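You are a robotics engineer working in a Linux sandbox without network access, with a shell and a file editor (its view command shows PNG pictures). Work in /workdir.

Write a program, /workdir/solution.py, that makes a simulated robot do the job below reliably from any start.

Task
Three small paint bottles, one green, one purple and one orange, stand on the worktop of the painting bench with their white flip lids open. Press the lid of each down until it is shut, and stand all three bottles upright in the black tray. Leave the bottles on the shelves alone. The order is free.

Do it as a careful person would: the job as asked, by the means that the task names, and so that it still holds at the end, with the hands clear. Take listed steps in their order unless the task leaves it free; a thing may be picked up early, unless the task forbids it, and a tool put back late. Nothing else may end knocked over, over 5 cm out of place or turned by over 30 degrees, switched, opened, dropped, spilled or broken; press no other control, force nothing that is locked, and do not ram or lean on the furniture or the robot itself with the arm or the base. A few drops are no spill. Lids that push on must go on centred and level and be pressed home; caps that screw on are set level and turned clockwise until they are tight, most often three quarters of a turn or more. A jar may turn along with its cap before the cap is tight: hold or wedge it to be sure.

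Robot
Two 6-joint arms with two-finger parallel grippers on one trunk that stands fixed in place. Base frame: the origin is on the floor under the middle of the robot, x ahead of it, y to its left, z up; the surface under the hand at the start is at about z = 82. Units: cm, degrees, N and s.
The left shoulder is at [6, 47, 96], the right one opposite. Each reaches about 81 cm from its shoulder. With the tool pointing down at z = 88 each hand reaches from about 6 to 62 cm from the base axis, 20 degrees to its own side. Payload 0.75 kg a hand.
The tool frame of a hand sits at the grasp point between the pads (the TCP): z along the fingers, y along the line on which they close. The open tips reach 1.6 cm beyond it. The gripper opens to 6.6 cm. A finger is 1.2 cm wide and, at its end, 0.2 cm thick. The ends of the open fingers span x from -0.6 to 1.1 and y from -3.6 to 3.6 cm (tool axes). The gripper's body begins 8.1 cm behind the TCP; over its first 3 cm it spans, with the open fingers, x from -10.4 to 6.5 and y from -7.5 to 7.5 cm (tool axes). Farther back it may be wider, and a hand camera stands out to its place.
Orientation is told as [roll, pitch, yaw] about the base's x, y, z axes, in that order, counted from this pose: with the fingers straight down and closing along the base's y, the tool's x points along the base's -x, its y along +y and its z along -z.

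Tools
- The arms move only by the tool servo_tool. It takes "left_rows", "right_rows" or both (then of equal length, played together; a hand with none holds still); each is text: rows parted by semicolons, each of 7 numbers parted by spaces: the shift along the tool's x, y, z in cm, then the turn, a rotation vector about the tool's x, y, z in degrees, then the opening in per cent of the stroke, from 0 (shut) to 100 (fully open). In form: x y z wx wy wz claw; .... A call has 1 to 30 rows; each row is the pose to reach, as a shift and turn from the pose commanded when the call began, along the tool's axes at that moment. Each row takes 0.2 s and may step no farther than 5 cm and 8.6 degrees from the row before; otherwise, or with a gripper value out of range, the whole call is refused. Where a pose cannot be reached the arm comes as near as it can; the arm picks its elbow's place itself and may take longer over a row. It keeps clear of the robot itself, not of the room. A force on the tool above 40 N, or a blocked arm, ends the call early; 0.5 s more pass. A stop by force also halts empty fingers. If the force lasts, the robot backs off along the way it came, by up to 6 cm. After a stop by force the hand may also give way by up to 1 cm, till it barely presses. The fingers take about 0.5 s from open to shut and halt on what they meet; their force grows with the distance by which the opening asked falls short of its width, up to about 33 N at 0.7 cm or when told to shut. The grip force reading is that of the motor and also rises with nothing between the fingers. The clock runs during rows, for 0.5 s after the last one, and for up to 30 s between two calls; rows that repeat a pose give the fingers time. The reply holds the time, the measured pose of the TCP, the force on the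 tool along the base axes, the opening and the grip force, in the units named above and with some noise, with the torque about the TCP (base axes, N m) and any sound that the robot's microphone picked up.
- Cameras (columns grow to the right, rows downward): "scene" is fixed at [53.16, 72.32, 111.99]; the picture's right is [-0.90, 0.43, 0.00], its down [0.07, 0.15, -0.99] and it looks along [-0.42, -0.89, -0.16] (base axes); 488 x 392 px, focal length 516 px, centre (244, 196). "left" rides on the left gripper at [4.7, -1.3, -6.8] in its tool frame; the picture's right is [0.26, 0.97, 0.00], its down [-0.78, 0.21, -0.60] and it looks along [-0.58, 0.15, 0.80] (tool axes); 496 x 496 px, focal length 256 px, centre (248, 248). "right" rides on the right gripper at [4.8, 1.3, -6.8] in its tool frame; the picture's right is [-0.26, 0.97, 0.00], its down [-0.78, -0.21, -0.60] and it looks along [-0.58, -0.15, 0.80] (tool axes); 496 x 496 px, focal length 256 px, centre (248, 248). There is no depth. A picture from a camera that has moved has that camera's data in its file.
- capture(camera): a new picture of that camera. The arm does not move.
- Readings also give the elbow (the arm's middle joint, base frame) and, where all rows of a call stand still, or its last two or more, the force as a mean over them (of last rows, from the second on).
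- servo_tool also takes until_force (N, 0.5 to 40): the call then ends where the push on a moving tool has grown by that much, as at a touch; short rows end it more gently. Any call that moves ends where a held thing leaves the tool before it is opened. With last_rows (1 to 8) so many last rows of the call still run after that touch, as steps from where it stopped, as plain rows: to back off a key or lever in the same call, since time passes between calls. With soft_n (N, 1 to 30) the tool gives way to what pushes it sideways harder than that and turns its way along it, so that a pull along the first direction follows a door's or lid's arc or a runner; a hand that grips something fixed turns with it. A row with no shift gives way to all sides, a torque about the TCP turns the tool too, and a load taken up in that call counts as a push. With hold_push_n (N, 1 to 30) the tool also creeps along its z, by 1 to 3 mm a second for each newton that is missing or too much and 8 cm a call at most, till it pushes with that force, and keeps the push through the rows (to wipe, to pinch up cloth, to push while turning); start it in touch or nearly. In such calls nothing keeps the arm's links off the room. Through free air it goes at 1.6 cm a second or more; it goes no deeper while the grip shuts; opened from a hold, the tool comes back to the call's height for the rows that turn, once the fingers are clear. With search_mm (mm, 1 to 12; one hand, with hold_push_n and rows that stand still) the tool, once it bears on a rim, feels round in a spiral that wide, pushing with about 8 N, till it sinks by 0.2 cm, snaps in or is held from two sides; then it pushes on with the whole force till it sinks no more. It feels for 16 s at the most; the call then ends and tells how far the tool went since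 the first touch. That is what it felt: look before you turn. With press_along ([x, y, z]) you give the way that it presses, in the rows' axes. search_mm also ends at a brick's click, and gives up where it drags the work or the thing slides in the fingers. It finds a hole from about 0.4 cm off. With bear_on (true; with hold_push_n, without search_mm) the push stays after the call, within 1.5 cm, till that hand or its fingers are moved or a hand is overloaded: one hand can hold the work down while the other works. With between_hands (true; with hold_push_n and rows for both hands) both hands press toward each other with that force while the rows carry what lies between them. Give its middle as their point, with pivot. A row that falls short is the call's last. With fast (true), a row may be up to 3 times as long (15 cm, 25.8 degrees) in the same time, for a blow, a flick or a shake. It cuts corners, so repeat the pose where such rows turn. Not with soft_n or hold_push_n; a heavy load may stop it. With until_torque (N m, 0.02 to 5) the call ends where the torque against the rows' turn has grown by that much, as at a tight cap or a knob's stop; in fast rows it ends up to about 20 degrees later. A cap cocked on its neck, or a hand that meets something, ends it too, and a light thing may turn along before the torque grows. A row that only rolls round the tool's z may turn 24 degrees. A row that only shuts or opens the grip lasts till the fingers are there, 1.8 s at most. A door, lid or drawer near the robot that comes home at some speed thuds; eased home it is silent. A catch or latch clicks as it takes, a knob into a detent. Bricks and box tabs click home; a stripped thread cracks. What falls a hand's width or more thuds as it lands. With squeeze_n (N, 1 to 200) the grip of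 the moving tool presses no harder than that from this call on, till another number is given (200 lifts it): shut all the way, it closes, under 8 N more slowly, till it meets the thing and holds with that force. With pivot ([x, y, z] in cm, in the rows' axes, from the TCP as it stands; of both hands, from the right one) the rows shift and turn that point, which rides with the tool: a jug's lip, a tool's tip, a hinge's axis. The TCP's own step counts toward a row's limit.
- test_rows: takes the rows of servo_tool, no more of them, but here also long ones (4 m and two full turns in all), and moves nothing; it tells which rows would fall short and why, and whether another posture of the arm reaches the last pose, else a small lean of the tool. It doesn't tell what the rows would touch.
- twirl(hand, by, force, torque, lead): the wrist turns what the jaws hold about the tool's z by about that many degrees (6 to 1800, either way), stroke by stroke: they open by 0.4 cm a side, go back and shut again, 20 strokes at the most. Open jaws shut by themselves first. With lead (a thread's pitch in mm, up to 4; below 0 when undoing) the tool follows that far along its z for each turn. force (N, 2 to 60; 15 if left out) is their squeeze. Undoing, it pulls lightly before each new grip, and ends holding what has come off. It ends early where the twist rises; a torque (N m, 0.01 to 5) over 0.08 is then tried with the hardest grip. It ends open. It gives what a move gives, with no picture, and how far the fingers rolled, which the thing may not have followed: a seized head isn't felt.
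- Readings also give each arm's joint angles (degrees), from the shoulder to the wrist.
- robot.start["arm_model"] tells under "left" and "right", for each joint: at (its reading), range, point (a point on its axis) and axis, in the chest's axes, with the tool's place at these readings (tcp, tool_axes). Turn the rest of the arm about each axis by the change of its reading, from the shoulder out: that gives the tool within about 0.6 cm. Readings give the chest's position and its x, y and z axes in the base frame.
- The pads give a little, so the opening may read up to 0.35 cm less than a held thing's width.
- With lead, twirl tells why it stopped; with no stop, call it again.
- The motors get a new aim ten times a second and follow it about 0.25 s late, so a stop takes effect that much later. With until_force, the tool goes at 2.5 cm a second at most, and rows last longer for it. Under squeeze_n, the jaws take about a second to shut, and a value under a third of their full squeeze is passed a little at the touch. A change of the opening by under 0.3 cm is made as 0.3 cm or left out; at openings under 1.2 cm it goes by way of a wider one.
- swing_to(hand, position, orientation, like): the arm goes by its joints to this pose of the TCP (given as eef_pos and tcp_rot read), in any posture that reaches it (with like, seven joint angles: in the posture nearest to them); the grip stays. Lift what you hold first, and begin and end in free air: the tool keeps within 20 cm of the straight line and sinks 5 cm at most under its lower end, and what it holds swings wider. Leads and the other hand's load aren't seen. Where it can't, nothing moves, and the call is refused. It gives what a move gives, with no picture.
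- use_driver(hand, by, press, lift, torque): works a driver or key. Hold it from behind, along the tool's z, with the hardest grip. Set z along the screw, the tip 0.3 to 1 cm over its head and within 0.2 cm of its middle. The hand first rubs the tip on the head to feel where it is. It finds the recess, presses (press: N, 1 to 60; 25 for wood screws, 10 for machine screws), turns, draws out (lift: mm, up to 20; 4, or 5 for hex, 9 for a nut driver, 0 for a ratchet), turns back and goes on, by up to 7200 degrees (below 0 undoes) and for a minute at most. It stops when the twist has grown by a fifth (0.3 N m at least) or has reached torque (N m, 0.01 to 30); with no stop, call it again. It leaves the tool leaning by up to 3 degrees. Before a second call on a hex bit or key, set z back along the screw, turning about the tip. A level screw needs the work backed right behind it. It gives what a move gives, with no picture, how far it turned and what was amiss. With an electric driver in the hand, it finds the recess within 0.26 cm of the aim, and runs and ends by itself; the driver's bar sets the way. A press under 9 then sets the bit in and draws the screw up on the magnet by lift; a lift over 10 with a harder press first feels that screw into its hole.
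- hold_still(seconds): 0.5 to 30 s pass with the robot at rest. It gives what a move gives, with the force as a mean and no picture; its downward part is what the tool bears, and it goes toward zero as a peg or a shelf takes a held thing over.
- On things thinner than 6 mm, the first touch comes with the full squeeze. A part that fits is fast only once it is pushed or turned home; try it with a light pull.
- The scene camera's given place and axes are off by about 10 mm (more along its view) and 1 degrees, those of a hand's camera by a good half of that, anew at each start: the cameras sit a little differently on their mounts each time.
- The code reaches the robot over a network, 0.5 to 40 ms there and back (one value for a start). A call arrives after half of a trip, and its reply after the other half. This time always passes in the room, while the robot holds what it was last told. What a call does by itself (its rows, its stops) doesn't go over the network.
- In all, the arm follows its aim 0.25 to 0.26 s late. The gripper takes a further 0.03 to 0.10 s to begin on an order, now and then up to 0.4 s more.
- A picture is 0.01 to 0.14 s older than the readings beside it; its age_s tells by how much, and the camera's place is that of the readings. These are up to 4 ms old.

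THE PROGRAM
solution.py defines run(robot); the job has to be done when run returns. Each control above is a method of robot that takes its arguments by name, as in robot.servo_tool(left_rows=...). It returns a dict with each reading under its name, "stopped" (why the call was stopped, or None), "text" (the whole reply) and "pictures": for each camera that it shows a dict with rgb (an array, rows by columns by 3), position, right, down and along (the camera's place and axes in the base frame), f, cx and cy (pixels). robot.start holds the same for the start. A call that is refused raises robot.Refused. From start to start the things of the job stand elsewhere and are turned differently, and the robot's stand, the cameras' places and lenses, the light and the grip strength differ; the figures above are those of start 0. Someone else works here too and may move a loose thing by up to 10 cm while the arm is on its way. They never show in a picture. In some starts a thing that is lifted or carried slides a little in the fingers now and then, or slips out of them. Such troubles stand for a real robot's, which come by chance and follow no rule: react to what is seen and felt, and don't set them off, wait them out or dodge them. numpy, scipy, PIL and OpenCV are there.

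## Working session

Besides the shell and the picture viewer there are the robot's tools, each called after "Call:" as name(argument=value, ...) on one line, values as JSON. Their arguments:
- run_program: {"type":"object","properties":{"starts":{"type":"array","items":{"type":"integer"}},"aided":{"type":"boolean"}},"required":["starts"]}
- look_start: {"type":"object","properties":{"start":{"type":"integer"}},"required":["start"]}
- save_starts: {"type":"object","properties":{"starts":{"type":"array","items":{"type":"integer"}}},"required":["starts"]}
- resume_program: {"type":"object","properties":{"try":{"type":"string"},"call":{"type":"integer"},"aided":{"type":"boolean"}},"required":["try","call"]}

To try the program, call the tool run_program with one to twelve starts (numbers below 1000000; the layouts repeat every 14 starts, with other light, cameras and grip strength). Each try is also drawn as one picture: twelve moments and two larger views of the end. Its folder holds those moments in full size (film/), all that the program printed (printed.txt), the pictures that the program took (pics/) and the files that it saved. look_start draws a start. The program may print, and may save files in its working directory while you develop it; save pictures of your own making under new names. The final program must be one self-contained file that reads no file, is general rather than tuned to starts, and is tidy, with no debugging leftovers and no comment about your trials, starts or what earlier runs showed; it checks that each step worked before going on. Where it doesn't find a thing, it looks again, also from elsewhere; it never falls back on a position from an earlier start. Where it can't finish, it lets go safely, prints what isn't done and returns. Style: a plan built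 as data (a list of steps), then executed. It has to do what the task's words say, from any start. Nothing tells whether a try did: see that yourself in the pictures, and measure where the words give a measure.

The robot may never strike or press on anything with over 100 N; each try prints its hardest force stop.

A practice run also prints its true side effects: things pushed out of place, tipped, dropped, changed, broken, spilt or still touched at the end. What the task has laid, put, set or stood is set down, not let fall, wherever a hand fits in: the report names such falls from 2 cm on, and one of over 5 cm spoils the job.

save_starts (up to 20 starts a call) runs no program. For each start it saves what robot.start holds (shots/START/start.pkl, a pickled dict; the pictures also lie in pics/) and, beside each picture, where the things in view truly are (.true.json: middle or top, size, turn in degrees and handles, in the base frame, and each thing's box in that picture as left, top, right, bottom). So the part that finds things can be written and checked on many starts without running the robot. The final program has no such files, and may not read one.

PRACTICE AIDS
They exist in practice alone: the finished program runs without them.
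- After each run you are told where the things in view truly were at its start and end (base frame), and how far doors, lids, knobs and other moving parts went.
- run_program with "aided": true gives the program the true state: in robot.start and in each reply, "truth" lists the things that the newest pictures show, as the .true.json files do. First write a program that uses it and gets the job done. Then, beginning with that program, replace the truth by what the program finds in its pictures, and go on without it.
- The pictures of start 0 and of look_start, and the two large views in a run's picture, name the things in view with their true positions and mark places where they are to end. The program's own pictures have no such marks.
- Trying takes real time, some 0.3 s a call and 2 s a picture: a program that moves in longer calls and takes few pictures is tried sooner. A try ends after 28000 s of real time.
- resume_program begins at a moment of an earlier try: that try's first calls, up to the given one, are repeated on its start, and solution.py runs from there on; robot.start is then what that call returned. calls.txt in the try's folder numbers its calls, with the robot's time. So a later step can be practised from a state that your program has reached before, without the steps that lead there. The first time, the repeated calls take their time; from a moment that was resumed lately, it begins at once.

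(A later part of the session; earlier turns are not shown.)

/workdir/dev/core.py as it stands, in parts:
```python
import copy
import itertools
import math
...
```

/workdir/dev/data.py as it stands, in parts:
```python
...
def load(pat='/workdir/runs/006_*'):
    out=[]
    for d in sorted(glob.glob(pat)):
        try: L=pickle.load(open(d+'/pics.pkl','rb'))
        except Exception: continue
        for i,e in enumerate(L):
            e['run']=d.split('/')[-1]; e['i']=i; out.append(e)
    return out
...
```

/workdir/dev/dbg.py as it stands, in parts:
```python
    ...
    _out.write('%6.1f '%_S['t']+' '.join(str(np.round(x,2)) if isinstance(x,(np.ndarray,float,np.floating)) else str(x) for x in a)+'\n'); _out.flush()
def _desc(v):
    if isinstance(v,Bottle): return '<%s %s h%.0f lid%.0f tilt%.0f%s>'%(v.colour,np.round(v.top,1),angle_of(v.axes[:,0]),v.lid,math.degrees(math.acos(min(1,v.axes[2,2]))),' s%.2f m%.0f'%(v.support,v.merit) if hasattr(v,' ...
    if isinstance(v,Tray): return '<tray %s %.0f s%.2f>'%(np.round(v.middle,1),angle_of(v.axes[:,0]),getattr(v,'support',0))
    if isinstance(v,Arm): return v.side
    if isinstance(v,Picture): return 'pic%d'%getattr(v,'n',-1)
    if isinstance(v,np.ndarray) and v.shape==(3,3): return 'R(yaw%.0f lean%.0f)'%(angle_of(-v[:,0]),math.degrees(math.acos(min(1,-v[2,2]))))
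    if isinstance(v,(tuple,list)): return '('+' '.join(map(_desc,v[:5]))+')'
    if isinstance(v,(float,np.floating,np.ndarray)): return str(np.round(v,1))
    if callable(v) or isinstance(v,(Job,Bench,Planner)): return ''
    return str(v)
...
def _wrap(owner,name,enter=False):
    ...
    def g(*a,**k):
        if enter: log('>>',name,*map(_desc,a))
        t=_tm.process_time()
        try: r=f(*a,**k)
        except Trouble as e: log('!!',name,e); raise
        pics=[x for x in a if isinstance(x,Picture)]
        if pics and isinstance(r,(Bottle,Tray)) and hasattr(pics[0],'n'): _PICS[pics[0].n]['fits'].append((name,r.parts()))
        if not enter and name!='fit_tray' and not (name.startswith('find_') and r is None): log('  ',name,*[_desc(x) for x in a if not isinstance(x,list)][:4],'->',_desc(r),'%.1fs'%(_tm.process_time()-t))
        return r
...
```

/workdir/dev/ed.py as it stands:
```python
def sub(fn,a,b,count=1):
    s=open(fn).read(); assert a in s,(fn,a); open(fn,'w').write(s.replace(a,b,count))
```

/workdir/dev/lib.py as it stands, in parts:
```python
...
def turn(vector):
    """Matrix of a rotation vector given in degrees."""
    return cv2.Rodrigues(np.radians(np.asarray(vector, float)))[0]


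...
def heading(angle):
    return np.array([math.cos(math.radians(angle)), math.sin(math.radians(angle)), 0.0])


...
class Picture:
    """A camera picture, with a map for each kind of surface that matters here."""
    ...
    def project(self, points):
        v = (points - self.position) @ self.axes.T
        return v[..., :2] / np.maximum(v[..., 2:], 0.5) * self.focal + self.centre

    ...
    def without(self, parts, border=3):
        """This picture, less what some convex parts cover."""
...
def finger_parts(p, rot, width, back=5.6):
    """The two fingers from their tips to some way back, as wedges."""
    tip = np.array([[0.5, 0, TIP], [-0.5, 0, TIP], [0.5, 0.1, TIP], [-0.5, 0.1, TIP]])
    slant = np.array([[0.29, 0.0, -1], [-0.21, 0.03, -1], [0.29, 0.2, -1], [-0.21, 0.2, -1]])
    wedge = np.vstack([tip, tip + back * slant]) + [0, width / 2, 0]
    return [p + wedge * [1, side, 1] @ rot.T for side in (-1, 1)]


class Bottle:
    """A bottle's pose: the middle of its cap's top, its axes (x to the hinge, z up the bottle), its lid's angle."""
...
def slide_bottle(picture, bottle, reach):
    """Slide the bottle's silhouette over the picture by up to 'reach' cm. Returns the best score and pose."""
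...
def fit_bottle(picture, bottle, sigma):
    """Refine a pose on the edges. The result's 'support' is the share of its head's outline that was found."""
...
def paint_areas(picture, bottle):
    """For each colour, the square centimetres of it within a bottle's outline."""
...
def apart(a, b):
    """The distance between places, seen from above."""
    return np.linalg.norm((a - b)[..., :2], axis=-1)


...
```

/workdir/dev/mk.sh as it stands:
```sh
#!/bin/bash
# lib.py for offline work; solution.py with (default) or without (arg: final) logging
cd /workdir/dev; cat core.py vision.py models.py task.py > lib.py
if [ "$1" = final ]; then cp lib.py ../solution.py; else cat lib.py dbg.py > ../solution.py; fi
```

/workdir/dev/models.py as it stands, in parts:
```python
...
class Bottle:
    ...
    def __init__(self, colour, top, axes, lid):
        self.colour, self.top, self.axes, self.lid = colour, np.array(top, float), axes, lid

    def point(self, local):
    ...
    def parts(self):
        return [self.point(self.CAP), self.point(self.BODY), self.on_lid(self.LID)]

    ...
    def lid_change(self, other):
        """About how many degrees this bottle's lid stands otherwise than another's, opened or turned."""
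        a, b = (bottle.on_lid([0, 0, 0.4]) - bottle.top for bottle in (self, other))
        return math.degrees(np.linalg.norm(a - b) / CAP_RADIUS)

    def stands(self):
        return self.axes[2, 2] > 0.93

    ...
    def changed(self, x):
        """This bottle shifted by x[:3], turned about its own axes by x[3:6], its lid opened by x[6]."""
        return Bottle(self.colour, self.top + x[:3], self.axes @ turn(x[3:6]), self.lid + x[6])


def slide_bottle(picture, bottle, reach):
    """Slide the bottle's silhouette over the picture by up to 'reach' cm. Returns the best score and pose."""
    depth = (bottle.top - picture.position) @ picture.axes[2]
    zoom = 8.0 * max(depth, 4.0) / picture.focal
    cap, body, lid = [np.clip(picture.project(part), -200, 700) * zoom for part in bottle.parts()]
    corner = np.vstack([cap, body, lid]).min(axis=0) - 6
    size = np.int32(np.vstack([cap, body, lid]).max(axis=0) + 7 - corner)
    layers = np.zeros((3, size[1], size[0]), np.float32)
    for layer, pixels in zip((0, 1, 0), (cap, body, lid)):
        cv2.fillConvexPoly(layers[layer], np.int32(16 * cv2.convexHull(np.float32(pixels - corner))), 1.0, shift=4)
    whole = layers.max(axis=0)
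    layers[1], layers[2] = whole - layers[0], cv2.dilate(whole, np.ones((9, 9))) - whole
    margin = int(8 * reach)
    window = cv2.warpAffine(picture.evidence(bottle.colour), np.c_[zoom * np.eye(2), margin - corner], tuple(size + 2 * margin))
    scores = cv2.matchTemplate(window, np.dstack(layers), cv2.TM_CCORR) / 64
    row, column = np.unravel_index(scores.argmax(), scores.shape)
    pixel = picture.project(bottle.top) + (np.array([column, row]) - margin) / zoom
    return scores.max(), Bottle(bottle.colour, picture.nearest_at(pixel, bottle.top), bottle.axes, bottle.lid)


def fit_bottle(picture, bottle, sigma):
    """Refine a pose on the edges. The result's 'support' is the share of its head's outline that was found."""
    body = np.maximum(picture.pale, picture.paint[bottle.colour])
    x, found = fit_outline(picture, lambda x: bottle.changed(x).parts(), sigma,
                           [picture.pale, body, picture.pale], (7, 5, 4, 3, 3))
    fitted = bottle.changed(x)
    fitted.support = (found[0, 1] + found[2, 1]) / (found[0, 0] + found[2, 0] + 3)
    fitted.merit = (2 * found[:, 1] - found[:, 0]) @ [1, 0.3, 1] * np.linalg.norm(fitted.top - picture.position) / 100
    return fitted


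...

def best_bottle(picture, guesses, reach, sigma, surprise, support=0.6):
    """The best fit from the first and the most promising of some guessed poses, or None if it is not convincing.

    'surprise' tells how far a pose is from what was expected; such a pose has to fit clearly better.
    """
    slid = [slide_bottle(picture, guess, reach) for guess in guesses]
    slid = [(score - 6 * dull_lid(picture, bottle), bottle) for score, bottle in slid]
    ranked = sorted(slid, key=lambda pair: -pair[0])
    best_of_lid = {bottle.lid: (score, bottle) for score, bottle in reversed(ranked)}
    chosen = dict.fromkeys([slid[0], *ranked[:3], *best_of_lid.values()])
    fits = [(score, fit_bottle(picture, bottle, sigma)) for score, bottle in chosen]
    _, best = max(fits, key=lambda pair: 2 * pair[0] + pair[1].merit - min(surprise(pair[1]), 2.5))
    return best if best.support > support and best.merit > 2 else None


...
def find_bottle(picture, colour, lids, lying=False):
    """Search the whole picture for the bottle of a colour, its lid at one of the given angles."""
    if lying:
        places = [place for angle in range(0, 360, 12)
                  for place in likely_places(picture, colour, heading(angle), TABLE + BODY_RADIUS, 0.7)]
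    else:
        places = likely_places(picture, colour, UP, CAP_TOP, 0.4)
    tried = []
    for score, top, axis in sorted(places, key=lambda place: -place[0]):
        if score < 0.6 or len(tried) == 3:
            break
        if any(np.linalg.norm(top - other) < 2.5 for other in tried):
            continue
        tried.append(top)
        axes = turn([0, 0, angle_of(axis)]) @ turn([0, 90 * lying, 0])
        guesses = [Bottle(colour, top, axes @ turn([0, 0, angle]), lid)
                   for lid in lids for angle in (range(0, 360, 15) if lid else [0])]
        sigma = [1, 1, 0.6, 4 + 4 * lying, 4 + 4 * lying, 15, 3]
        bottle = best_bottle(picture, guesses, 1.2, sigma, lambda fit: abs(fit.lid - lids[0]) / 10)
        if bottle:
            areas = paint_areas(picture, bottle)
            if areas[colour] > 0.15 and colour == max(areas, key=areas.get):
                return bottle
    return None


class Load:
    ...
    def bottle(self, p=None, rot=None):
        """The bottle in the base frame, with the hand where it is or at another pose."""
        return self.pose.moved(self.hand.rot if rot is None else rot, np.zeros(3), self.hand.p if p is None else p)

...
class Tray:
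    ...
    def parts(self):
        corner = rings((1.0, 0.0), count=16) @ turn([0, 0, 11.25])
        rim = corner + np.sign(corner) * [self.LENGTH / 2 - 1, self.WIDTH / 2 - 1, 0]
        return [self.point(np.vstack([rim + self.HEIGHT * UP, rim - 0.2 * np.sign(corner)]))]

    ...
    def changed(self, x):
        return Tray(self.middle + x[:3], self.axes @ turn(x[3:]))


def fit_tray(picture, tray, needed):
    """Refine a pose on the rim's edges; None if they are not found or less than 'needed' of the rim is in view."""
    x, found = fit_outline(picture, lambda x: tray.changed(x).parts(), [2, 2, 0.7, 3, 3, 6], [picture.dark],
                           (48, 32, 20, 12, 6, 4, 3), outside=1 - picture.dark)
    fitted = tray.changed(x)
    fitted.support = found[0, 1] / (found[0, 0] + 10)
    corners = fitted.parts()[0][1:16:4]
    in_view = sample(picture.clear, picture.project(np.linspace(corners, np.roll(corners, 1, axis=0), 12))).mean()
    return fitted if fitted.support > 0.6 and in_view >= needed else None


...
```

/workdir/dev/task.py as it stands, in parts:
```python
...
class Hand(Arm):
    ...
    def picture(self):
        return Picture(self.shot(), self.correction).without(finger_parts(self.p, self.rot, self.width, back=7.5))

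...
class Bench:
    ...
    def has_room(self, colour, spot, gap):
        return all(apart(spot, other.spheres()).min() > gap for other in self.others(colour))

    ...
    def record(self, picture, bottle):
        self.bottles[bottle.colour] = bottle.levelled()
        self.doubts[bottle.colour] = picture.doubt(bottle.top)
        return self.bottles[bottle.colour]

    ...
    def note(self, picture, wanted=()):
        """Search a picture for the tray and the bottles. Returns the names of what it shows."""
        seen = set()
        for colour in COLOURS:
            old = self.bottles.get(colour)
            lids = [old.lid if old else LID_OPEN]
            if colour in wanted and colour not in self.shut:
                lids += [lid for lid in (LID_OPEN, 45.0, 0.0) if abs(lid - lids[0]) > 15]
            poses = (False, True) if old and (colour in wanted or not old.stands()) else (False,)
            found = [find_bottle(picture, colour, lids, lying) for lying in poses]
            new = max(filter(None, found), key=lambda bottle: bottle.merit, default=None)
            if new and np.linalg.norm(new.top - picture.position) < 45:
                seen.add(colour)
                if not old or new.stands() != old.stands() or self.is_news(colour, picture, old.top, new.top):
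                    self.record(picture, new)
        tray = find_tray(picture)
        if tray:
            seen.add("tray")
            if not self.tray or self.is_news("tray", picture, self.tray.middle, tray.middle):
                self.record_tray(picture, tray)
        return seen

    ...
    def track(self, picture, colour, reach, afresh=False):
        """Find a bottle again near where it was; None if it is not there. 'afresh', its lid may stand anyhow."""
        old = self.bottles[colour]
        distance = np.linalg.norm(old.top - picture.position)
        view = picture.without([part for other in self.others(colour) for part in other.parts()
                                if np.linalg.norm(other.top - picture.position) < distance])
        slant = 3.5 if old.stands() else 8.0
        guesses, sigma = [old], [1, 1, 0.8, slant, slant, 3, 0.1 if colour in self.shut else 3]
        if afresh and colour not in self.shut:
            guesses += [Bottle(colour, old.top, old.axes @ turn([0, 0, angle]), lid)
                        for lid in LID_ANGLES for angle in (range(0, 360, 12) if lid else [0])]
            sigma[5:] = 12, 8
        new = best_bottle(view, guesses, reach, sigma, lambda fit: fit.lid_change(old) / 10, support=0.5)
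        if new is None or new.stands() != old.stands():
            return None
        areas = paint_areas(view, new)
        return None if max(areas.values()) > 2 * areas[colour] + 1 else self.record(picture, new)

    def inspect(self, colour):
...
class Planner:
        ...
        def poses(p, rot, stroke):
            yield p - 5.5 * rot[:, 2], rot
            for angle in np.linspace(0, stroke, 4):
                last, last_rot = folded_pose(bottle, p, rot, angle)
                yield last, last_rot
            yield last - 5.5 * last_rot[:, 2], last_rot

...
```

View /workdir/view/a.png

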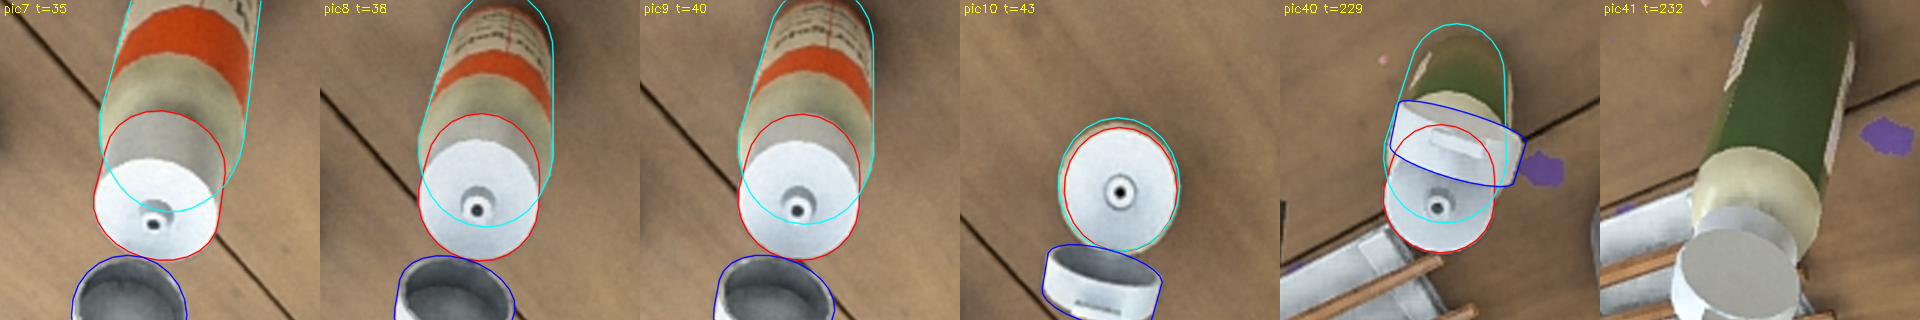

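```bash
cd /workdir/dev; cat > t21.py <<'E'
import lib
from lib import *
import pickle,sys,time
from multiprocessing import Pool
S=pickle.load(open('/tmp/set.pkl','rb'))
def one(k):
    s=S[k]; e=s['e']; P=Picture(e['pic'],e['corr']).without(finger_parts(e['p'],e['rot'],e['width'],back=7.5)); out=[]
    rng=np.random.default_rng(k)
    for j in range(7):
        off=rng.normal(size=3)*[.5,.5,0] if j==0 else heading(rng.uniform(0,360))*rng.uniform(5,16)
        old=Bottle(s['colour'],s['top']+off,turn([0,0,s['h']]),s['lid'])
        px=P.project(old.top)
        if j and not (20<px[0]<476 and 20<px[1]<400): continue
        gs=[old]+[Bottle(s['colour'],old.top,old.axes@turn([0,0,a]),l) for l in (0,45,100) for a in (range(0,360,45) if l else [0])]
        slid=sorted((slide_bottle(P,g,3.0) for g in gs),key=lambda x:-x[0])[:3]
        fits=[(sc,fit_bottle(P,b,[1,1,.8,3.5,3.5,12,8])) for sc,b in slid]
        sc,b=max(fits,key=lambda x:2*x[0]+x[1].merit); a=paint_areas(P,b)
        out.append((k,j,apart(b.top,s['top']),sc,b.support,b.merit,a[s['colour']],max(a.values())))
    return out
if __name__=='__main__':
    cv2.setNumThreads(1); R=np.array(sum(Pool(2).map(one,range(len(S))),[])); pickle.dump(R,open('/tmp/R.pkl','wb'))
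    np.set_printoptions(suppress=True,linewidth=170,precision=2)
    T=R[R[:,1]==0]; F=R[(R[:,1]>0)&(R[:,2]>1.5)]; print(len(T),len(F))
    for n,c in (('score',3),('support',4),('merit',5),('paint',6)): print(n,'true',np.percentile(T[:,c],[0,1,5,50]),'false',np.percentile(F[:,c],[50,95,99,100]))
    ok=F[:,7]<=2*F[:,6]+1
    print(F[ok&(F[:,4]>.42)&(F[:,5]>-1)])
    print(T[np.argsort(T[:,5])[:6]])
E
OMP_NUM_THREADS=1 python t21.py
```

```text
341 1269
score true [2.74 5.11 6.62 8.75] false [-1.99  4.95  8.8  21.79]
support true [0.53 0.57 0.71 0.9 ] false [0.   0.7  0.89 0.94]
merit true [1.58 3.87 4.82 9.71] false [-3.16  1.77  8.79 16.39]
paint true [0.   0.   0.   1.36] false [ 0.    0.21  3.75 19.83]
[[  7.     3.    16.12   0.25   0.52  -0.49   0.     0.  ]
 [  9.     5.     1.59   7.01   0.7    3.55   5.29   5.29]
 [ 11.     2.     2.15   3.93   0.65   1.23   0.     0.  ]
 [ 16.     6.    16.43  -1.22   0.68  -0.89   0.     0.  ]
 [ 22.     3.     2.18   5.03   0.85   3.36   0.     0.  ]
 [ 30.     2.     8.6    1.23   0.58   0.13   0.     0.  ]
 [ 33.     5.     2.37   7.39   0.58   0.29   0.09   0.09]
 [ 34.     3.    13.77   0.07   0.71  -0.34   0.     0.  ]
 [ 35.     4.    13.61  -0.31   0.68  -0.55   0.     0.  ]
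 [ 36.     3.    11.54  -5.63   0.74  -0.81   0.     0.  ]
 [ 39.     1.     7.7    4.65   0.93  10.65   0.     0.23]
 [ 39.     6.     7.69   5.68   0.94  11.19   0.     0.21]
 [ 50.     6.     2.17   8.34   0.64   1.35   0.15   0.15]
 [ 62.     6.     1.92   4.19   0.88   4.95   4.3    4.3 ]
 [ 70.     3.    10.04  -0.79   0.52  -0.45   0.     0.  ]
 [ 70.     6.     9.03   0.15   0.52  -1.     0.     0.  ]
 [ 72.     3.     3.95   6.03   0.6   -0.94   0.     0.  ]
 [ 76.     5.    14.13  -3.37   0.71   1.16   0.     0.25]
 [ 91.     5.    14.02   2.15   0.59  -0.68   0.     0.  ]
 [ 94.     6.    10.81  -6.47   0.62  -0.4    0.     0.  ]
 [107.     3.     4.8    0.89   0.58   0.55   0.     0.  ]
 [113.     6.     3.29   0.17   0.46  -0.81   0.     0.  ]
 [122.     4.     2.3    5.56   0.87   3.2    0.     0.  ]
 [127.     3.     4.06   9.42   0.54  -0.11   0.19   0.19]
 [128.     3.     6.47  11.49   0.53  -0.18   0.23   0.23]
 [128.     6.     3.16  10.08   0.57  -0.64   6.8    6.8 ]
 [131.     1.     8.03  -3.68   0.54   0.88   0.     0.  ]
 [136.     3.     2.46   7.98   0.79   4.34   0.02   0.02]
 [137.     3.     1.86   1.19   0.53   0.41   0.     0.  ]
 [138.     5.     2.43   4.01   0.52   0.29   0.05   0.05]
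 [144.     1.     3.15   0.35   0.72   1.72   0.1    0.1 ]
 [147.     2.     7.51  10.62   0.89  16.39   0.     0.  ]
 [148.     3.     8.07   7.65   0.87  10.84   0.     0.41]
 [148.     6.     7.95   9.73   0.87  10.22   0.     0.4 ]
 [150.     4.     7.61   8.29   0.88   9.97   0.     0.57]
 [154.     5.    19.57   0.02   0.5    0.85   0.     0.  ]
 [159.     5.     3.56   7.09   0.69   1.21   0.01   0.01]
 [160.     5.     3.44   6.08   0.76   2.5    0.     0.  ]
 [165.     3.    18.52  -5.45   0.61   1.05   0.     0.  ]
 [165.     5.     9.71  -0.08   0.52  -0.3    0.     0.  ]
 [170.     5.     2.25   5.15   0.52  -0.06   0.09   0.09]
 [172.     4.     2.01   8.16   0.7    2.9    0.03   0.03]
 [179.     3.     5.65  -1.12   0.89   2.51   0.     0.  ]
 [184.     6.     3.56   6.56   0.72   1.97   0.     0.  ]
 [185.     2.     1.58   5.49   0.53   0.12   0.     0.  ]
 [196.     2.     3.32   4.95   0.68  -0.67   0.12   0.12]
 [197.     3.     2.08   8.19   0.69   2.56   0.06   0.06]
 [197.     5.     2.08   8.77   0.68   2.35   0.06   0.06]
 [201.     4.     8.32  -0.36   0.64  -0.44   0.     0.01]
 [207.     4.    10.33   3.47   0.58  -0.57   0.     0.  ]
 [209.     5.     2.24   7.11   0.61   1.95   0.14   0.14]
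 [216.     2.    14.28   0.02   0.72   0.6    0.     0.04]
 [218.     1.     2.18   4.9    0.7    2.57   0.02   0.02]
 [219.     2.     1.7    5.34   0.6    0.74   0.     0.  ]
 [219.     6.     1.83   3.06   0.6    1.02   0.     0.  ]
 [224.     1.    18.84   0.29   0.56   1.64   0.     0.  ]
 [235.     1.    10.79   0.96   0.54   0.     0.     0.  ]
 [235.     2.    10.76   1.01   0.53  -0.63   0.     0.  ]
 [237.     5.     1.7    6.38   0.91   5.54   2.21   2.21]
 [239.     2.     3.95   5.05   0.7    1.9    0.     0.  ]
 [244.     1.     5.81   4.45   0.93   5.87   0.     0.  ]
 [244.     3.    15.7   -0.29   0.72   2.07   0.     0.  ]
 [248.     6.    15.06   0.22   0.64   1.3    0.     0.  ]
 [258.     4.     6.99   1.03   0.76   2.06   0.     0.  ]
 [258.     6.     6.27   1.09   0.87   3.02   0.     0.  ]
 [259.     6.    12.98   0.28   0.71   3.02   0.     0.  ]
 [261.     6.     6.31   0.08   0.79   2.09   0.     0.  ]
 [270.     5.     2.86   2.22   0.71   2.83   0.01   0.01]
 [274.     5.     1.74   1.14   0.73   3.21   2.22   2.22]
 [289.     5.     2.22   1.75   0.74   3.21   0.03   0.03]
 [291.     4.     3.12   0.42   0.74   2.81   0.02   0.02]
 [297.     1.     2.28   7.61   0.71   1.79   0.     0.  ]
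 [305.     5.     4.14   2.02   0.9    4.85   0.     0.  ]
 [313.     2.     2.03  -1.28   0.61   0.01   3.08   3.08]
 [316.     3.     3.92  20.45   0.48   1.17  19.83  19.83]
 [316.     5.     3.77  21.79   0.48   1.37  19.55  19.55]
 [325.     5.     1.61   9.31   0.63   1.98   2.81   2.81]
 [326.     6.     6.03  -1.25   0.7   -0.65   0.     0.  ]
 [329.     3.     6.59   0.96   0.55  -0.96   0.     0.  ]
 [334.     3.     2.08   5.65   0.67   1.75   0.03   0.03]
 [337.     3.     1.82   5.01   0.66   1.94   0.06   0.06]
 [337.     5.     1.63   6.28   0.52   0.75   2.21   2.21]]
[[ 31.     0.     0.26   9.16   0.53   1.58   3.61   3.61]
 [264.     0.     0.08  11.02   0.57   3.47   4.1    4.1 ]
 [ 94.     0.     0.07   6.96   0.69   3.77   0.61   0.61]
 [ 62.     0.     0.04   9.1    0.74   3.86   5.39   5.39]
 [286.     0.     0.11   6.78   0.75   3.87   1.34   1.34]
 [ 59.     0.     0.07   7.48   0.55   3.89   1.18   1.18]]
```

```bash
cd /workdir/dev; python - <<'E'
import pickle,numpy as np
R=pickle.load(open('/tmp/R.pkl','rb')); T=R[R[:,1]==0]; F=R[(R[:,1]>0)&(R[:,2]>1.5)]; F=F[F[:,7]<=2*F[:,6]+1]
print(np.sort(T[:,3]+T[:,5])[:12].round(1))
print('old',((F[:,4]>.5)&(F[:,5]>2)).sum())
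for th in (6,8,9,10,11): print(th,((F[:,4]>.5)&(F[:,3]+F[:,5]>th)&(F[:,5]>0)).sum())
E
python - <<'E'
import sys; sys.path.insert(0,'/workdir/dev')
import os; os.chdir('/workdir/dev')
from ed import sub
M='models.py'; T='task.py'
sub(M,'''        self.colour, self.top, self.axes, self.lid = colour, np.array(top, float), axes, lid
''','''        self.colour, self.top, self.axes, self.lid = colour, np.array(top, float), axes, lid
''')
sub(M,'''def slide_bottle(picture, bottle, reach):''','''# A pose found in a picture: how well its areas and its edges match, and the share of its head's outline that was found.
Fit = collections.namedtuple("Fit", "bottle areas edges support")


def slide_bottle(picture, bottle, reach):''')
sub(M,'''def fit_bottle(picture, bottle, sigma):
    """Refine a pose on the edges. The result's 'support' is the share of its head's outline that was found."""
''','''def fit_bottle(picture, score, bottle, sigma):
    """Refine a slid pose on the edges."""
''')
sub(M,'''    fitted = bottle.changed(x)
    fitted.support = (found[0, 1] + found[2, 1]) / (found[0, 0] + found[2, 0] + 3)
    fitted.merit = (2 * found[:, 1] - found[:, 0]) @ [1, 0.3, 1] * np.linalg.norm(fitted.top - picture.position) / 100
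    return fitted
''','''    fitted, (seen, hit) = bottle.changed(x), found.T
    edges = (2 * hit - seen) @ [1, 0.3, 1] * np.linalg.norm(fitted.top - picture.position) / 100
    return Fit(fitted, score, edges, (hit[0] + hit[2]) / (seen[0] + seen[2] + 3))
''')
sub(M,'''def best_bottle(picture, guesses, reach, sigma, surprise, support=0.6):
    """The best fit from the first and the most promising of some guessed poses, or None if it is not convincing.
''','''def best_fit(picture, guesses, reach, sigma, surprise):
    """The best fit from the first and the most promising of some guessed poses.
''')
sub(M,'''    fits = [(score, fit_bottle(picture, bottle, sigma)) for score, bottle in chosen]
    _, best = max(fits, key=lambda pair: 2 * pair[0] + pair[1].merit - min(surprise(pair[1]), 2.5))
    return best if best.support > support and best.merit > 2 else None
''','''    fits = [fit_bottle(picture, score, bottle, sigma) for score, bottle in chosen]
    return max(fits, key=lambda fit: 2 * fit.areas + fit.edges - min(surprise(fit.bottle), 2.5))
''')
sub(M,'''    """Search the whole picture for the bottle of a colour, its lid at one of the given angles."""''','''    """Search the whole picture for the bottle of a colour, its lid at one of the given angles. Returns a fit or None."""''')
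sub(M,'''        bottle = best_bottle(picture, guesses, 1.2, sigma, lambda fit: abs(fit.lid - lids[0]) / 10)
        if bottle:
            areas = paint_areas(picture, bottle)
            if areas[colour] > 0.15 and colour == max(areas, key=areas.get):
                return bottle
''','''        fit = best_fit(picture, guesses, 1.2, sigma, lambda bottle: abs(bottle.lid - lids[0]) / 10)
        paints = paint_areas(picture, fit.bottle)
        if fit.support > 0.6 and fit.edges > 2 and paints[colour] > 0.15 and colour == max(paints, key=paints.get):
            return fit
''')
sub(M,'''    fitted = tray.changed(x)
    fitted.support = found[0, 1] / (found[0, 0] + 10)
''','''    fitted, support = tray.changed(x), found[0, 1] / (found[0, 0] + 10)
''')
sub(M,"return fitted if fitted.support > 0.6","return fitted if support > 0.6")
sub('core.py','import copy\n','import collections\nimport copy\n')
sub(T,'''            found = [find_bottle(picture, colour, lids, lying) for lying in poses]
            new = max(filter(None, found), key=lambda bottle: bottle.merit, default=None)
''','''            fits = [fit for fit in (find_bottle(picture, colour, lids, lying) for lying in poses) if fit]
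            new = max(fits, key=lambda fit: fit.edges).bottle if fits else None
''')
sub(T,'''        new = best_bottle(view, guesses, reach, sigma, lambda fit: fit.lid_change(old) / 10, support=0.5)
        if new is None or new.stands() != old.stands():
            return None
        areas = paint_areas(view, new)
        return None if max(areas.values()) > 2 * areas[colour] + 1 else self.record(picture, new)
''','''        new, areas, edges, support = best_fit(view, guesses, reach, sigma, lambda bottle: bottle.lid_change(old) / 10)
        paints = paint_areas(view, new)
        convincing = support > 0.48 and edges > 0 and areas + edges > 5.5 + 1.8 * apart(new.top, old.top)
        same = max(paints.values()) < 2 * paints[colour] + 1 and self.has_room(colour, new.top, 2.0)
        return self.record(picture, new) if convincing and same and new.stands() == old.stands() else None
''')
sub('dbg.py',"""def _desc(v):
""","""def _desc(v):
    if isinstance(v,Fit): return _desc(v.bottle)+' a%.0f e%.0f s%.2f'%v[1:]
""")
sub('dbg.py',"""        if pics and isinstance(r,(Bottle,Tray)) and hasattr(pics[0],'n'): _PICS[pics[0].n]['fits'].append((name,r.parts()))""","""        if pics and isinstance(r,(Bottle,Tray,Fit)) and hasattr(pics[0],'n'): _PICS[pics[0].n]['fits'].append((name,(r.bottle if isinstance(r,Fit) else r).parts()))""")
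E
./mk.sh
```

```text
[10.7 10.7 10.7 11.1 11.4 11.4 11.9 12.2 12.2 12.3 12.6 12.7]
old 29
6 31
8 23
9 18
10 14
11 11
```

```bash
cd /workdir/dev; cat mk.sh; wc -l core.py vision.py models.py task.py dbg.py; ls /workdir/runs | tail -30
```

```text
#!/bin/bash
# lib.py for offline work; solution.py with (default) or without (arg: final) logging
cd /workdir/dev; cat core.py vision.py models.py task.py > lib.py
if [ "$1" = final ]; then cp lib.py ../solution.py; else cat lib.py dbg.py > ../solution.py; fi
  237 core.py
  169 vision.py
  300 models.py
  837 task.py
   71 dbg.py
 1614 total
010_start11
010_start12
010_start13
010_start3
010_start9
011_start101
011_start11
011_start111
011_start12
011_start13
011_start3
012_start11
012_start111
012_start12
012_start3
013_start100
013_start102
013_start103
013_start104
013_start105
013_start106
013_start3
014_start102
014_start104
014_start106
014_start107
014_start108
014_start109
014_start11
014_start110
```

```bash
cd /workdir/dev; cat core.py vision.py
```

```text
import collections
import copy
import itertools
import math

import cv2
import numpy as np
from scipy.spatial.transform import Rotation

UP = np.array([0.0, 0.0, 1.0])
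TOOL_DOWN = np.diag([-1.0, 1.0, -1.0])
FULL_OPENING = 6.6
TIP = 1.6                       # the fingertips lie this far beyond the TCP


class Trouble(Exception):
    """A step could not be carried out."""


def unit(v):
    return v / np.linalg.norm(v)


def turn(vector):
    """Matrix of a rotation vector given in degrees."""
    return cv2.Rodrigues(np.radians(np.asarray(vector, float)))[0]


def turn_of(matrix):
    return Rotation.from_matrix(matrix).as_rotvec(degrees=True)


def heading(angle):
    return np.array([math.cos(math.radians(angle)), math.sin(math.radians(angle)), 0.0])


def angle_of(v):
    return math.degrees(math.atan2(v[1], v[0]))


def wrap(angle):
    return (angle + 180.0) % 360.0 - 180.0


def tool_axes(yaw, pitch=0.0, roll=0.0):
    return turn([0, 0, yaw]) @ turn([0, pitch, 0]) @ turn([roll, 0, 0]) @ TOOL_DOWN


def righting(axis, wanted):
    """The shortest turn (a rotation vector) that takes one direction to another."""
    normal = np.cross(axis, wanted)
    return normal / (np.linalg.norm(normal) + 1e-9) * math.degrees(math.atan2(np.linalg.norm(normal), axis @ wanted))


def angle_about(axis, a, b):
    """The angle about an axis that takes a to b."""
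    return math.degrees(math.atan2(np.linalg.det([axis, a, b]), a @ b - (a @ axis) * (b @ axis)))


# ---------------------------------------------------------------- the arms

class Kinematics:
    """Forward and closed-form inverse kinematics from the robot's own arm model."""

    JOINTS = [0, 1, 3, 4, 5, 6]

    def __init__(self, model, chest):
        self.home = np.array(model["at"])[self.JOINTS]
        self.limits = np.array(model["range"])[self.JOINTS]
        self.points = np.array(model["point"])[self.JOINTS] + chest
        self.axes = np.array([unit(np.array(model["axis"][j])) for j in self.JOINTS])
        self.tcp = np.array(model["tcp"]) + chest
        self.tool = Rotation.from_matrix(np.array(model["tool_axes"]).T).as_matrix()
        self.shoulder, elbow, wrist = self.points[[1, 2, 4]]
        self.upper, self.fore = np.linalg.norm(elbow - self.shoulder), np.linalg.norm(wrist - elbow)
        self.hand = self.tool.T @ (self.tcp - wrist)
        self.home_triangle = self.triangle(wrist)

    def triangle(self, wrist):
        """Bearing, elevation of the upper arm and angle at the elbow that put the wrist there."""
        v = wrist - self.shoulder
        a, b, d = self.upper, self.fore, np.linalg.norm(v)
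        if not abs(a - b) + 1 < d < a + b:
            return None
        rise = math.asin(v[2] / d) + math.acos((a * a + d * d - b * b) / (2 * a * d))
        return np.degrees([math.atan2(v[1], v[0]), rise, math.acos((a * a + b * b - d * d) / (2 * a * b))])

    def chain(self, q):
        rot, shift, axes, points = np.eye(3), np.zeros(3), [], []
        for axis, point, angle in zip(self.axes, self.points, q - self.home):
            axes.append(rot @ axis)
            points.append(rot @ point + shift)
            step = turn(axis * angle)
            shift = shift + rot @ (point - step @ point)
            rot = rot @ step
        return rot @ self.tcp + shift, rot @ self.tool, np.array(axes), np.array(points)

    def pose(self, q):
        return self.chain(q)[:2]

    def jacobian(self, q):
        p, _, axes, points = self.chain(q)
        return np.vstack([np.cross(axes, p - points).T, axes.T])

    def solve(self, p, rot, near=None):
        """Joint angles (elbow up) for a pose, or None; the last joint keeps to the turn of 'near'."""
        triangle = self.triangle(p - rot @ self.hand)
        if triangle is None:
            return None
        axes, change = self.axes, np.zeros(6)
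        change[:3] = wrap(triangle - self.home_triangle) * [axes[0][2], -1, -1]
        rest = (turn(axes[0] * change[0]) @ turn(axes[1] * (change[1] + change[2]))).T @ rot @ self.tool.T
        last = rest @ axes[5]
        bend = math.degrees(math.acos(np.clip(axes[3] @ last, -1, 1)) - math.acos(axes[3] @ axes[5]))
        change[4] = bend * np.sign(angle_about(axes[4], axes[3], axes[5]))
        bent = turn(axes[4] * change[4])
        change[3] = angle_about(axes[3], bent @ axes[5], last)
        change[5] = angle_about(axes[5], axes[4], (turn(axes[3] * change[3]) @ bent).T @ rest @ axes[4])
        q = self.home + change
        middle = 0.0 if near is None else near[5]
        q[5] = middle + wrap(q[5] - middle)
        return q

    def margin(self, q):
        """Degrees left to the nearest joint limit or singular posture."""
        if q is None:
            return -1.0
        return min((q - self.limits[:, 0]).min(), (self.limits[:, 1] - q).min(), q[4] - 8.0, q[2] - 14.0)


class Arm:
    """One arm. Each joint trails its command by a friction lag, which is led in every row."""

    def __init__(self, robot, side):
        self.robot, self.side, self.clicks = robot, side, 0
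        self.kin = Kinematics(robot.start["arm_model"][side], np.array(robot.start["chest position"]))
        self.read(robot.start)
        self.opening = FULL_OPENING
        self.command = self.neutral_command()

    def read(self, reply):
        self.reply = reply
        self.clicks += "click" in reply.get("text", "")
        self.p = np.array(reply[self.side + "_eef_pos"])
        roll, pitch, yaw = reply[self.side + "_tcp_rot"]
        self.rot = tool_axes(yaw, pitch, roll)
        self.width = reply[self.side + "_gripper_width"]
        angles = np.array(reply[self.side + "_joint angles"])[Kinematics.JOINTS]
        exact = self.kin.solve(self.p, self.rot, angles)
        self.q = angles if exact is None else exact

    def lag_range(self, q):
        """Each joint's lag (reading minus command) when it turns forwards and when it turns back."""
        lever = -self.kin.jacobian(q)[2, 1]
        return (np.array([-0.2, -1.55 + 0.031 * lever, -0.68, -0.15, 0.3, -0.2]),
                np.array([0.2, max(-1.15 + 0.075 * lever, 0.4), 0.15, 0.15, 0.87, 0.2]))

    def neutral_command(self):
        """The command under which the arm stays where it is, whether it touches something or not."""
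        return self.q - np.mean(self.lag_range(self.q), axis=0)

    def follow(self, poses, opening=None, rest=1, free=True, **options):
        """Play a list of poses, then rest for some rows. Returns why it stopped early, or None."""
        if opening is not None:
            self.opening = opening
        q, lag, commands = self.q, self.q - self.command, []
        sure = np.zeros(6)
        for p, rot in poses:
            new = self.kin.solve(p, rot, q)
            if self.kin.margin(new) < 0:
                raise Trouble("a pose is out of the %s arm's reach" % self.side)
            low, high = self.lag_range(new)
            step = new - q
            lag = np.clip(lag - 10 * step, np.minimum(low, np.where(step > 0, low, lag)),
                          np.maximum(high, np.where(step < 0, high, lag)))
            sure = np.where(sure * step >= 0, sure + step, step)
            q = new
            commands.append(q - lag)
        stopped = self.send(commands + [commands[-1]] * rest, **options)
        if free and not stopped:
            self.command = self.command + 0.7 * (np.abs(sure) > 0.4) * (self.q - q)
        return stopped

    def send(self, commands, **options):
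        rows, last = [], self.command
        for command in commands:
            (a, a_rot), (b, b_rot) = self.kin.pose(last), self.kin.pose(command)
            parts = max(1, math.ceil(max(np.linalg.norm(b - a) / 4.5, np.linalg.norm(turn_of(a_rot.T @ b_rot)) / 8.0)))
            rows += [last + (command - last) * (k + 1) / parts for k in range(parts)]
            last = command
        claw = 100 * self.opening / FULL_OPENING
        for first in range(0, len(rows), 22):
            p0, rot0 = self.kin.pose(self.command)
            text = []
            for row in rows[first:first + 22]:
                p, rot = self.kin.pose(row)
                text.append(" ".join("%.3f" % v for v in [*rot0.T @ (p - p0), *turn_of(rot0.T @ rot), claw]))
            self.read(self.robot.servo_tool(**{self.side + "_rows": "; ".join(text)}, **options))
            self.command = row
            if self.reply["stopped"]:
                self.command = self.neutral_command()
                return self.reply["stopped"]
        return None

    def line(self, p, rot, step=2.5):
        """Poses along a straight line; the orientation goes the way that the joints allow."""
        end = self.kin.solve(p, rot)
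        if self.kin.margin(end) < 0:
            raise Trouble("a pose is out of the %s arm's reach" % self.side)
        swing = np.linalg.norm(turn_of(self.rot.T @ rot))
        wide = swing > 60 or abs(end[5] - self.q[5]) > 120
        count = max(1, math.ceil(max(np.linalg.norm(p - self.p) / step, swing / 7.0, wide * abs(end[5] - self.q[5]) / 7.0)))
        poses = []
        for share in np.arange(1, count + 1) / count:
            between = (self.kin.pose(self.q + share * (end - self.q))[1] if wide
                       else self.rot @ turn(share * turn_of(self.rot.T @ rot)))
            poses.append((self.p + share * (p - self.p), between))
        return poses

    def move(self, p, rot=None, step=2.5, within=None, **options):
        """Go straight to a pose; with 'within' (cm), correct until the readings are that near."""
        rot = self.rot if rot is None else rot
        stopped = self.follow(self.line(p, rot, step), **options)
        for _ in range(3):
            if stopped or within is None or np.linalg.norm(self.p - p) < within:
                break
            stopped = self.follow([(p, rot)], **options)
        return stopped

    def grip(self, opening, rest=4, **options):
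        self.opening = opening
        self.send([self.command] * rest, **options)

    def release(self, opening):
        """Take the push off what is held, so that the hand does not drop, then open the fingers."""
        self.send([self.neutral_command()] * 2)
        self.grip(opening)


# ---------------------------------------------------------------- pictures

TABLE = 82.0
WOOD = np.array([170.0, 128.0, 88.0])               # pictures are balanced so that the worktop reads this
COLOURS = ("green", "orange", "purple")


def ramp(value, zero, one):
    return np.clip((value - zero) / (one - zero), 0.0, 1.0)


def grid(*ranges):
    """All combinations of the given values, one to a row."""
    return np.stack(np.meshgrid(*ranges, indexing="ij"), axis=-1).reshape(-1, len(ranges))


def sample(image, pixels):
    """The image's values at a table (rows by columns by 2) of pixels; zero outside it."""
    table = np.ascontiguousarray(np.clip(pixels, -10, 10000), np.float32)
    return np.concatenate([cv2.remap(image, table[k:k + 30000], None, cv2.INTER_LINEAR)
                           for k in range(0, len(table), 30000)])


class Hull:
    """The outline of a convex thing in a picture."""

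    def __init__(self, pixels):
        self.first = cv2.convexHull(np.float32(pixels), returnPoints=False)[:, 0]
        self.second = np.roll(self.first, -1)
        along = pixels[self.second] - pixels[self.first]
        self.lengths = np.maximum(np.linalg.norm(along, axis=1), 1e-6)
        self.normals = along[:, ::-1] * [1, -1] / self.lengths[:, None]
        self.offsets = (self.normals * pixels[self.first]).sum(axis=1)

    def distance(self, pixels):
        """Pixels to the outline, below zero inside it."""
        return (pixels @ self.normals.T - self.offsets).max(axis=-1)

    def spread(self, spacing):
        """Points along the outline: the corners they lie between, their share of the way, their normals."""
        ends = np.cumsum(self.lengths)
        way = np.arange(0.0, ends[-1], max(spacing, ends[-1] / 300))
        side = np.searchsorted(ends, way, side="right")
        return self.first[side], self.second[side], 1 - (ends[side] - way) / self.lengths[side], self.normals[side]


class Picture:
    """A camera picture, with a map for each kind of surface that matters here."""

    def __init__(self, shot, correction=np.zeros(6)):
        axes = Rotation.from_matrix(np.array([shot["right"], shot["down"], shot["along"]])).as_matrix()
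        self.position = np.array(shot["position"]) + correction[:3] @ axes
        self.axes = turn(correction[3:]) @ axes
        self.focal, self.centre = shot["f"], np.array([shot["cx"], shot["cy"]]) - 0.5
        self.rgb = cv2.GaussianBlur(np.asarray(shot["rgb"], np.float32), (0, 0), 0.7)
        self.clear = np.ones(self.rgb.shape[:2], np.float32)
        balanced = self.rgb * np.float32(WOOD / self.worktop_colour())
        self.tone = np.log(balanced + 25)
        red, green, blue = np.log(balanced + 6).transpose(2, 0, 1)
        light, warm, yellow = balanced[:, :, 1] / np.float32(WOOD[1]), red - green, green - blue
        neutral = ramp(np.abs(warm - 0.01), 0.2, 0.12) * ramp(yellow, -0.3, -0.18) * ramp(light, 0.65, 0.95)
        clipped = ramp(self.rgb.min(axis=2), 225, 245)
        self.white = np.maximum(neutral * ramp(yellow, 0.22, 0.12), clipped)
        self.dark = ramp(light, 1.05, 0.85) * ramp(np.abs(warm + 0.02), 0.22, 0.14) * ramp(np.abs(yellow + 0.03), 0.28, 0.2)
        self.wood = ramp(np.abs(warm - 0.29), 0.17, 0.11) * ramp(np.abs(yellow - 0.37), 0.22, 0.14) * ramp(light, 0.3, 0.45)
        self.paint = {"green": ramp(warm, 0.12, 0.02) * ramp(yellow, 0.25, 0.42) * ramp(light, 1.3, 1.05),
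                      "orange": ramp(warm, 0.42, 0.6) * ramp(yellow, 0.42, 0.65),
                      "purple": ramp(warm, -0.1, 0.05) * ramp(yellow, -0.25, -0.6)}
        self.pale = np.maximum(neutral * ramp(yellow, 0.45, 0.35), clipped)
        self.evidences = {}

    def worktop_colour(self):
        bench = grid(np.arange(24.0, 56.0, 0.5), np.arange(-70.0, 70.0, 0.5), [TABLE])
        seen = sample(self.rgb, self.project(bench)[None])[0]
        for colours in (seen, self.rgb[::4, ::4].reshape(-1, 3)):
            red, green, blue = np.log(colours + 6).T
            brown = (np.abs(red - green - 0.28) < 0.18) & (np.abs(green - blue - 0.4) < 0.24) & (colours[:, 0] > 60)
            if brown.sum() > 200:
                return np.median(colours[brown], axis=0)
        return WOOD

    def project(self, points):
        v = (points - self.position) @ self.axes.T
        return v[..., :2] / np.maximum(v[..., 2:], 0.5) * self.focal + self.centre

    def nearest_at(self, pixel, point):
        """The place seen at a pixel that is nearest to a point whose height is better known than the rest."""
        ray = np.append((pixel - self.centre) / self.focal, 1.0) @ self.axes
        weighted = ray * [1, 1, 10]
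        return self.position + ray * (weighted @ (point - self.position)) / (weighted @ ray)

    def doubt(self, point):
        """By how much a place seen in this picture may be off: the farther and flatter the view, the more."""
        ray = point - self.position
        return 0.3 + 0.055 * (ray @ ray) / max(-ray[2], 0.3 * np.linalg.norm(ray))

    def evidence(self, colour):
        """How much each pixel speaks for a bottle's white head, for its body and for its surroundings."""
        if colour not in self.evidences:
            paint = self.paint[colour]
            self.evidences[colour] = self.clear[:, :, None] * np.dstack(
                [1.4 * self.white + 0.6 * self.pale - 1, np.maximum(1.4 * paint, 0.8 * self.pale) - 0.5,
                 -0.4 * np.maximum(self.pale, paint)])
        return self.evidences[colour]

    def without(self, parts, border=3):
        """This picture, less what some convex parts cover."""
        rest = copy.copy(self)
        rest.clear, rest.evidences = self.clear.copy(), {}
        for part in parts:
            if ((part - self.position) @ self.axes[2]).min() > 0.5:
                corners = np.int32(cv2.convexHull(np.float32(self.project(part))))
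                cv2.fillConvexPoly(rest.clear, corners, 0.0)
                cv2.polylines(rest.clear, [corners], True, 0.0, 2 * border + 1)
        return rest


def fit_outline(picture, shape, sigma, inside, reaches, start=None, outside=None):
    """Fit the numbers of a shape (a list of convex parts) to the edges in a picture.

    'inside' has a map for each part. Returns the numbers and, for each part, how many points
    of its outline were in view and how many of them lay on an edge.
    """
    x = np.zeros(len(sigma)) if start is None else np.array(start, float)
    for reach in reaches:
        parts = shape(x)
        hulls = [Hull(picture.project(part)) for part in parts]
        depths = [np.linalg.norm(part.mean(axis=0) - picture.position) for part in parts]
        bases = np.cumsum([0] + [len(part) for part in parts])
        corners = picture.project(np.vstack(parts))
        steps = np.arange(-reach - 2, reach + 2.1, 0.5)
        found = []
        for k, hull in enumerate(hulls):
            first, second, share, normals = hull.spread(2.5)
            first, second = first + bases[k], second + bases[k]
            points = corners[first] + share[:, None] * (corners[second] - corners[first])
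            lines = points[:, None] + steps[:, None] * normals[:, None]
            clear = sample(picture.clear, lines)
            seen, inner = clear[:, len(steps) // 2] > 0.99, np.zeros(len(points), bool)
            for j, other in enumerate(hulls):
                if j != k:
                    covered = other.distance(points) < 0.5
                    seen &= ~(covered & (depths[j] < depths[k]))
                    inner |= covered
            tone, own = sample(picture.tone, lines), sample(inside[k], lines)
            beyond = 1 - 0.6 * own if outside is None else sample(outside, lines)
            contrast = np.linalg.norm(tone[:, 6:-2] - tone[:, 2:-6], axis=2)
            strength = contrast / (contrast + 0.25) * own[:, :-8] * beyond[:, 8:] * clear[:, 8:] * clear[:, :-8]
            best = (strength * np.exp(-0.5 * (steps[4:-4] / reach) ** 2)).argmax(axis=1)
            near = np.clip(best[:, None] + np.arange(-3, 4), 0, len(steps) - 9)
            peak = np.take_along_axis(contrast, near, axis=1) ** 4 + 1e-12
            shift = (peak * steps[4:-4][near]).sum(axis=1) / peak.sum(axis=1)
            weight = ramp(strength[np.arange(len(best)), best], 0.05, 0.3) * np.where(inner, 0.4, 1.0)
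            found.append([v[seen] for v in (first, second, share, normals, shift, weight, ~inner, np.full(len(best), k))])
        first, second, share, normals, shift, weight, outer, owner = map(np.concatenate, zip(*found))
        slopes = []
        for nudge in np.eye(len(x)) * 0.01:
            moved = (picture.project(np.vstack(shape(x + nudge))) - corners) / 0.01
            slopes.append(((moved[first] + share[:, None] * (moved[second] - moved[first])) * normals).sum(axis=1))
        slopes, change = np.array(slopes).T, np.zeros(len(x))
        for scale in np.geomspace(reach, max(0.8, reach / 4), 5):
            trust = 0.3 * weight / (1 + ((shift - slopes @ change) / scale) ** 2) ** 2 / max(1.0, reach / 3) ** 2
            change = np.linalg.solve(slopes.T * trust @ slopes + np.diag(1 / np.square(sigma)),
                                     slopes.T @ (trust * shift) - x / np.square(sigma))
        x = x + change
    hits = weight * ramp(np.abs(shift - slopes @ change), 2.0, 1.0)
    return x, np.array([[(outer & (owner == k)).sum(), hits[outer & (owner == k)].sum()] for k in range(len(parts))])
```

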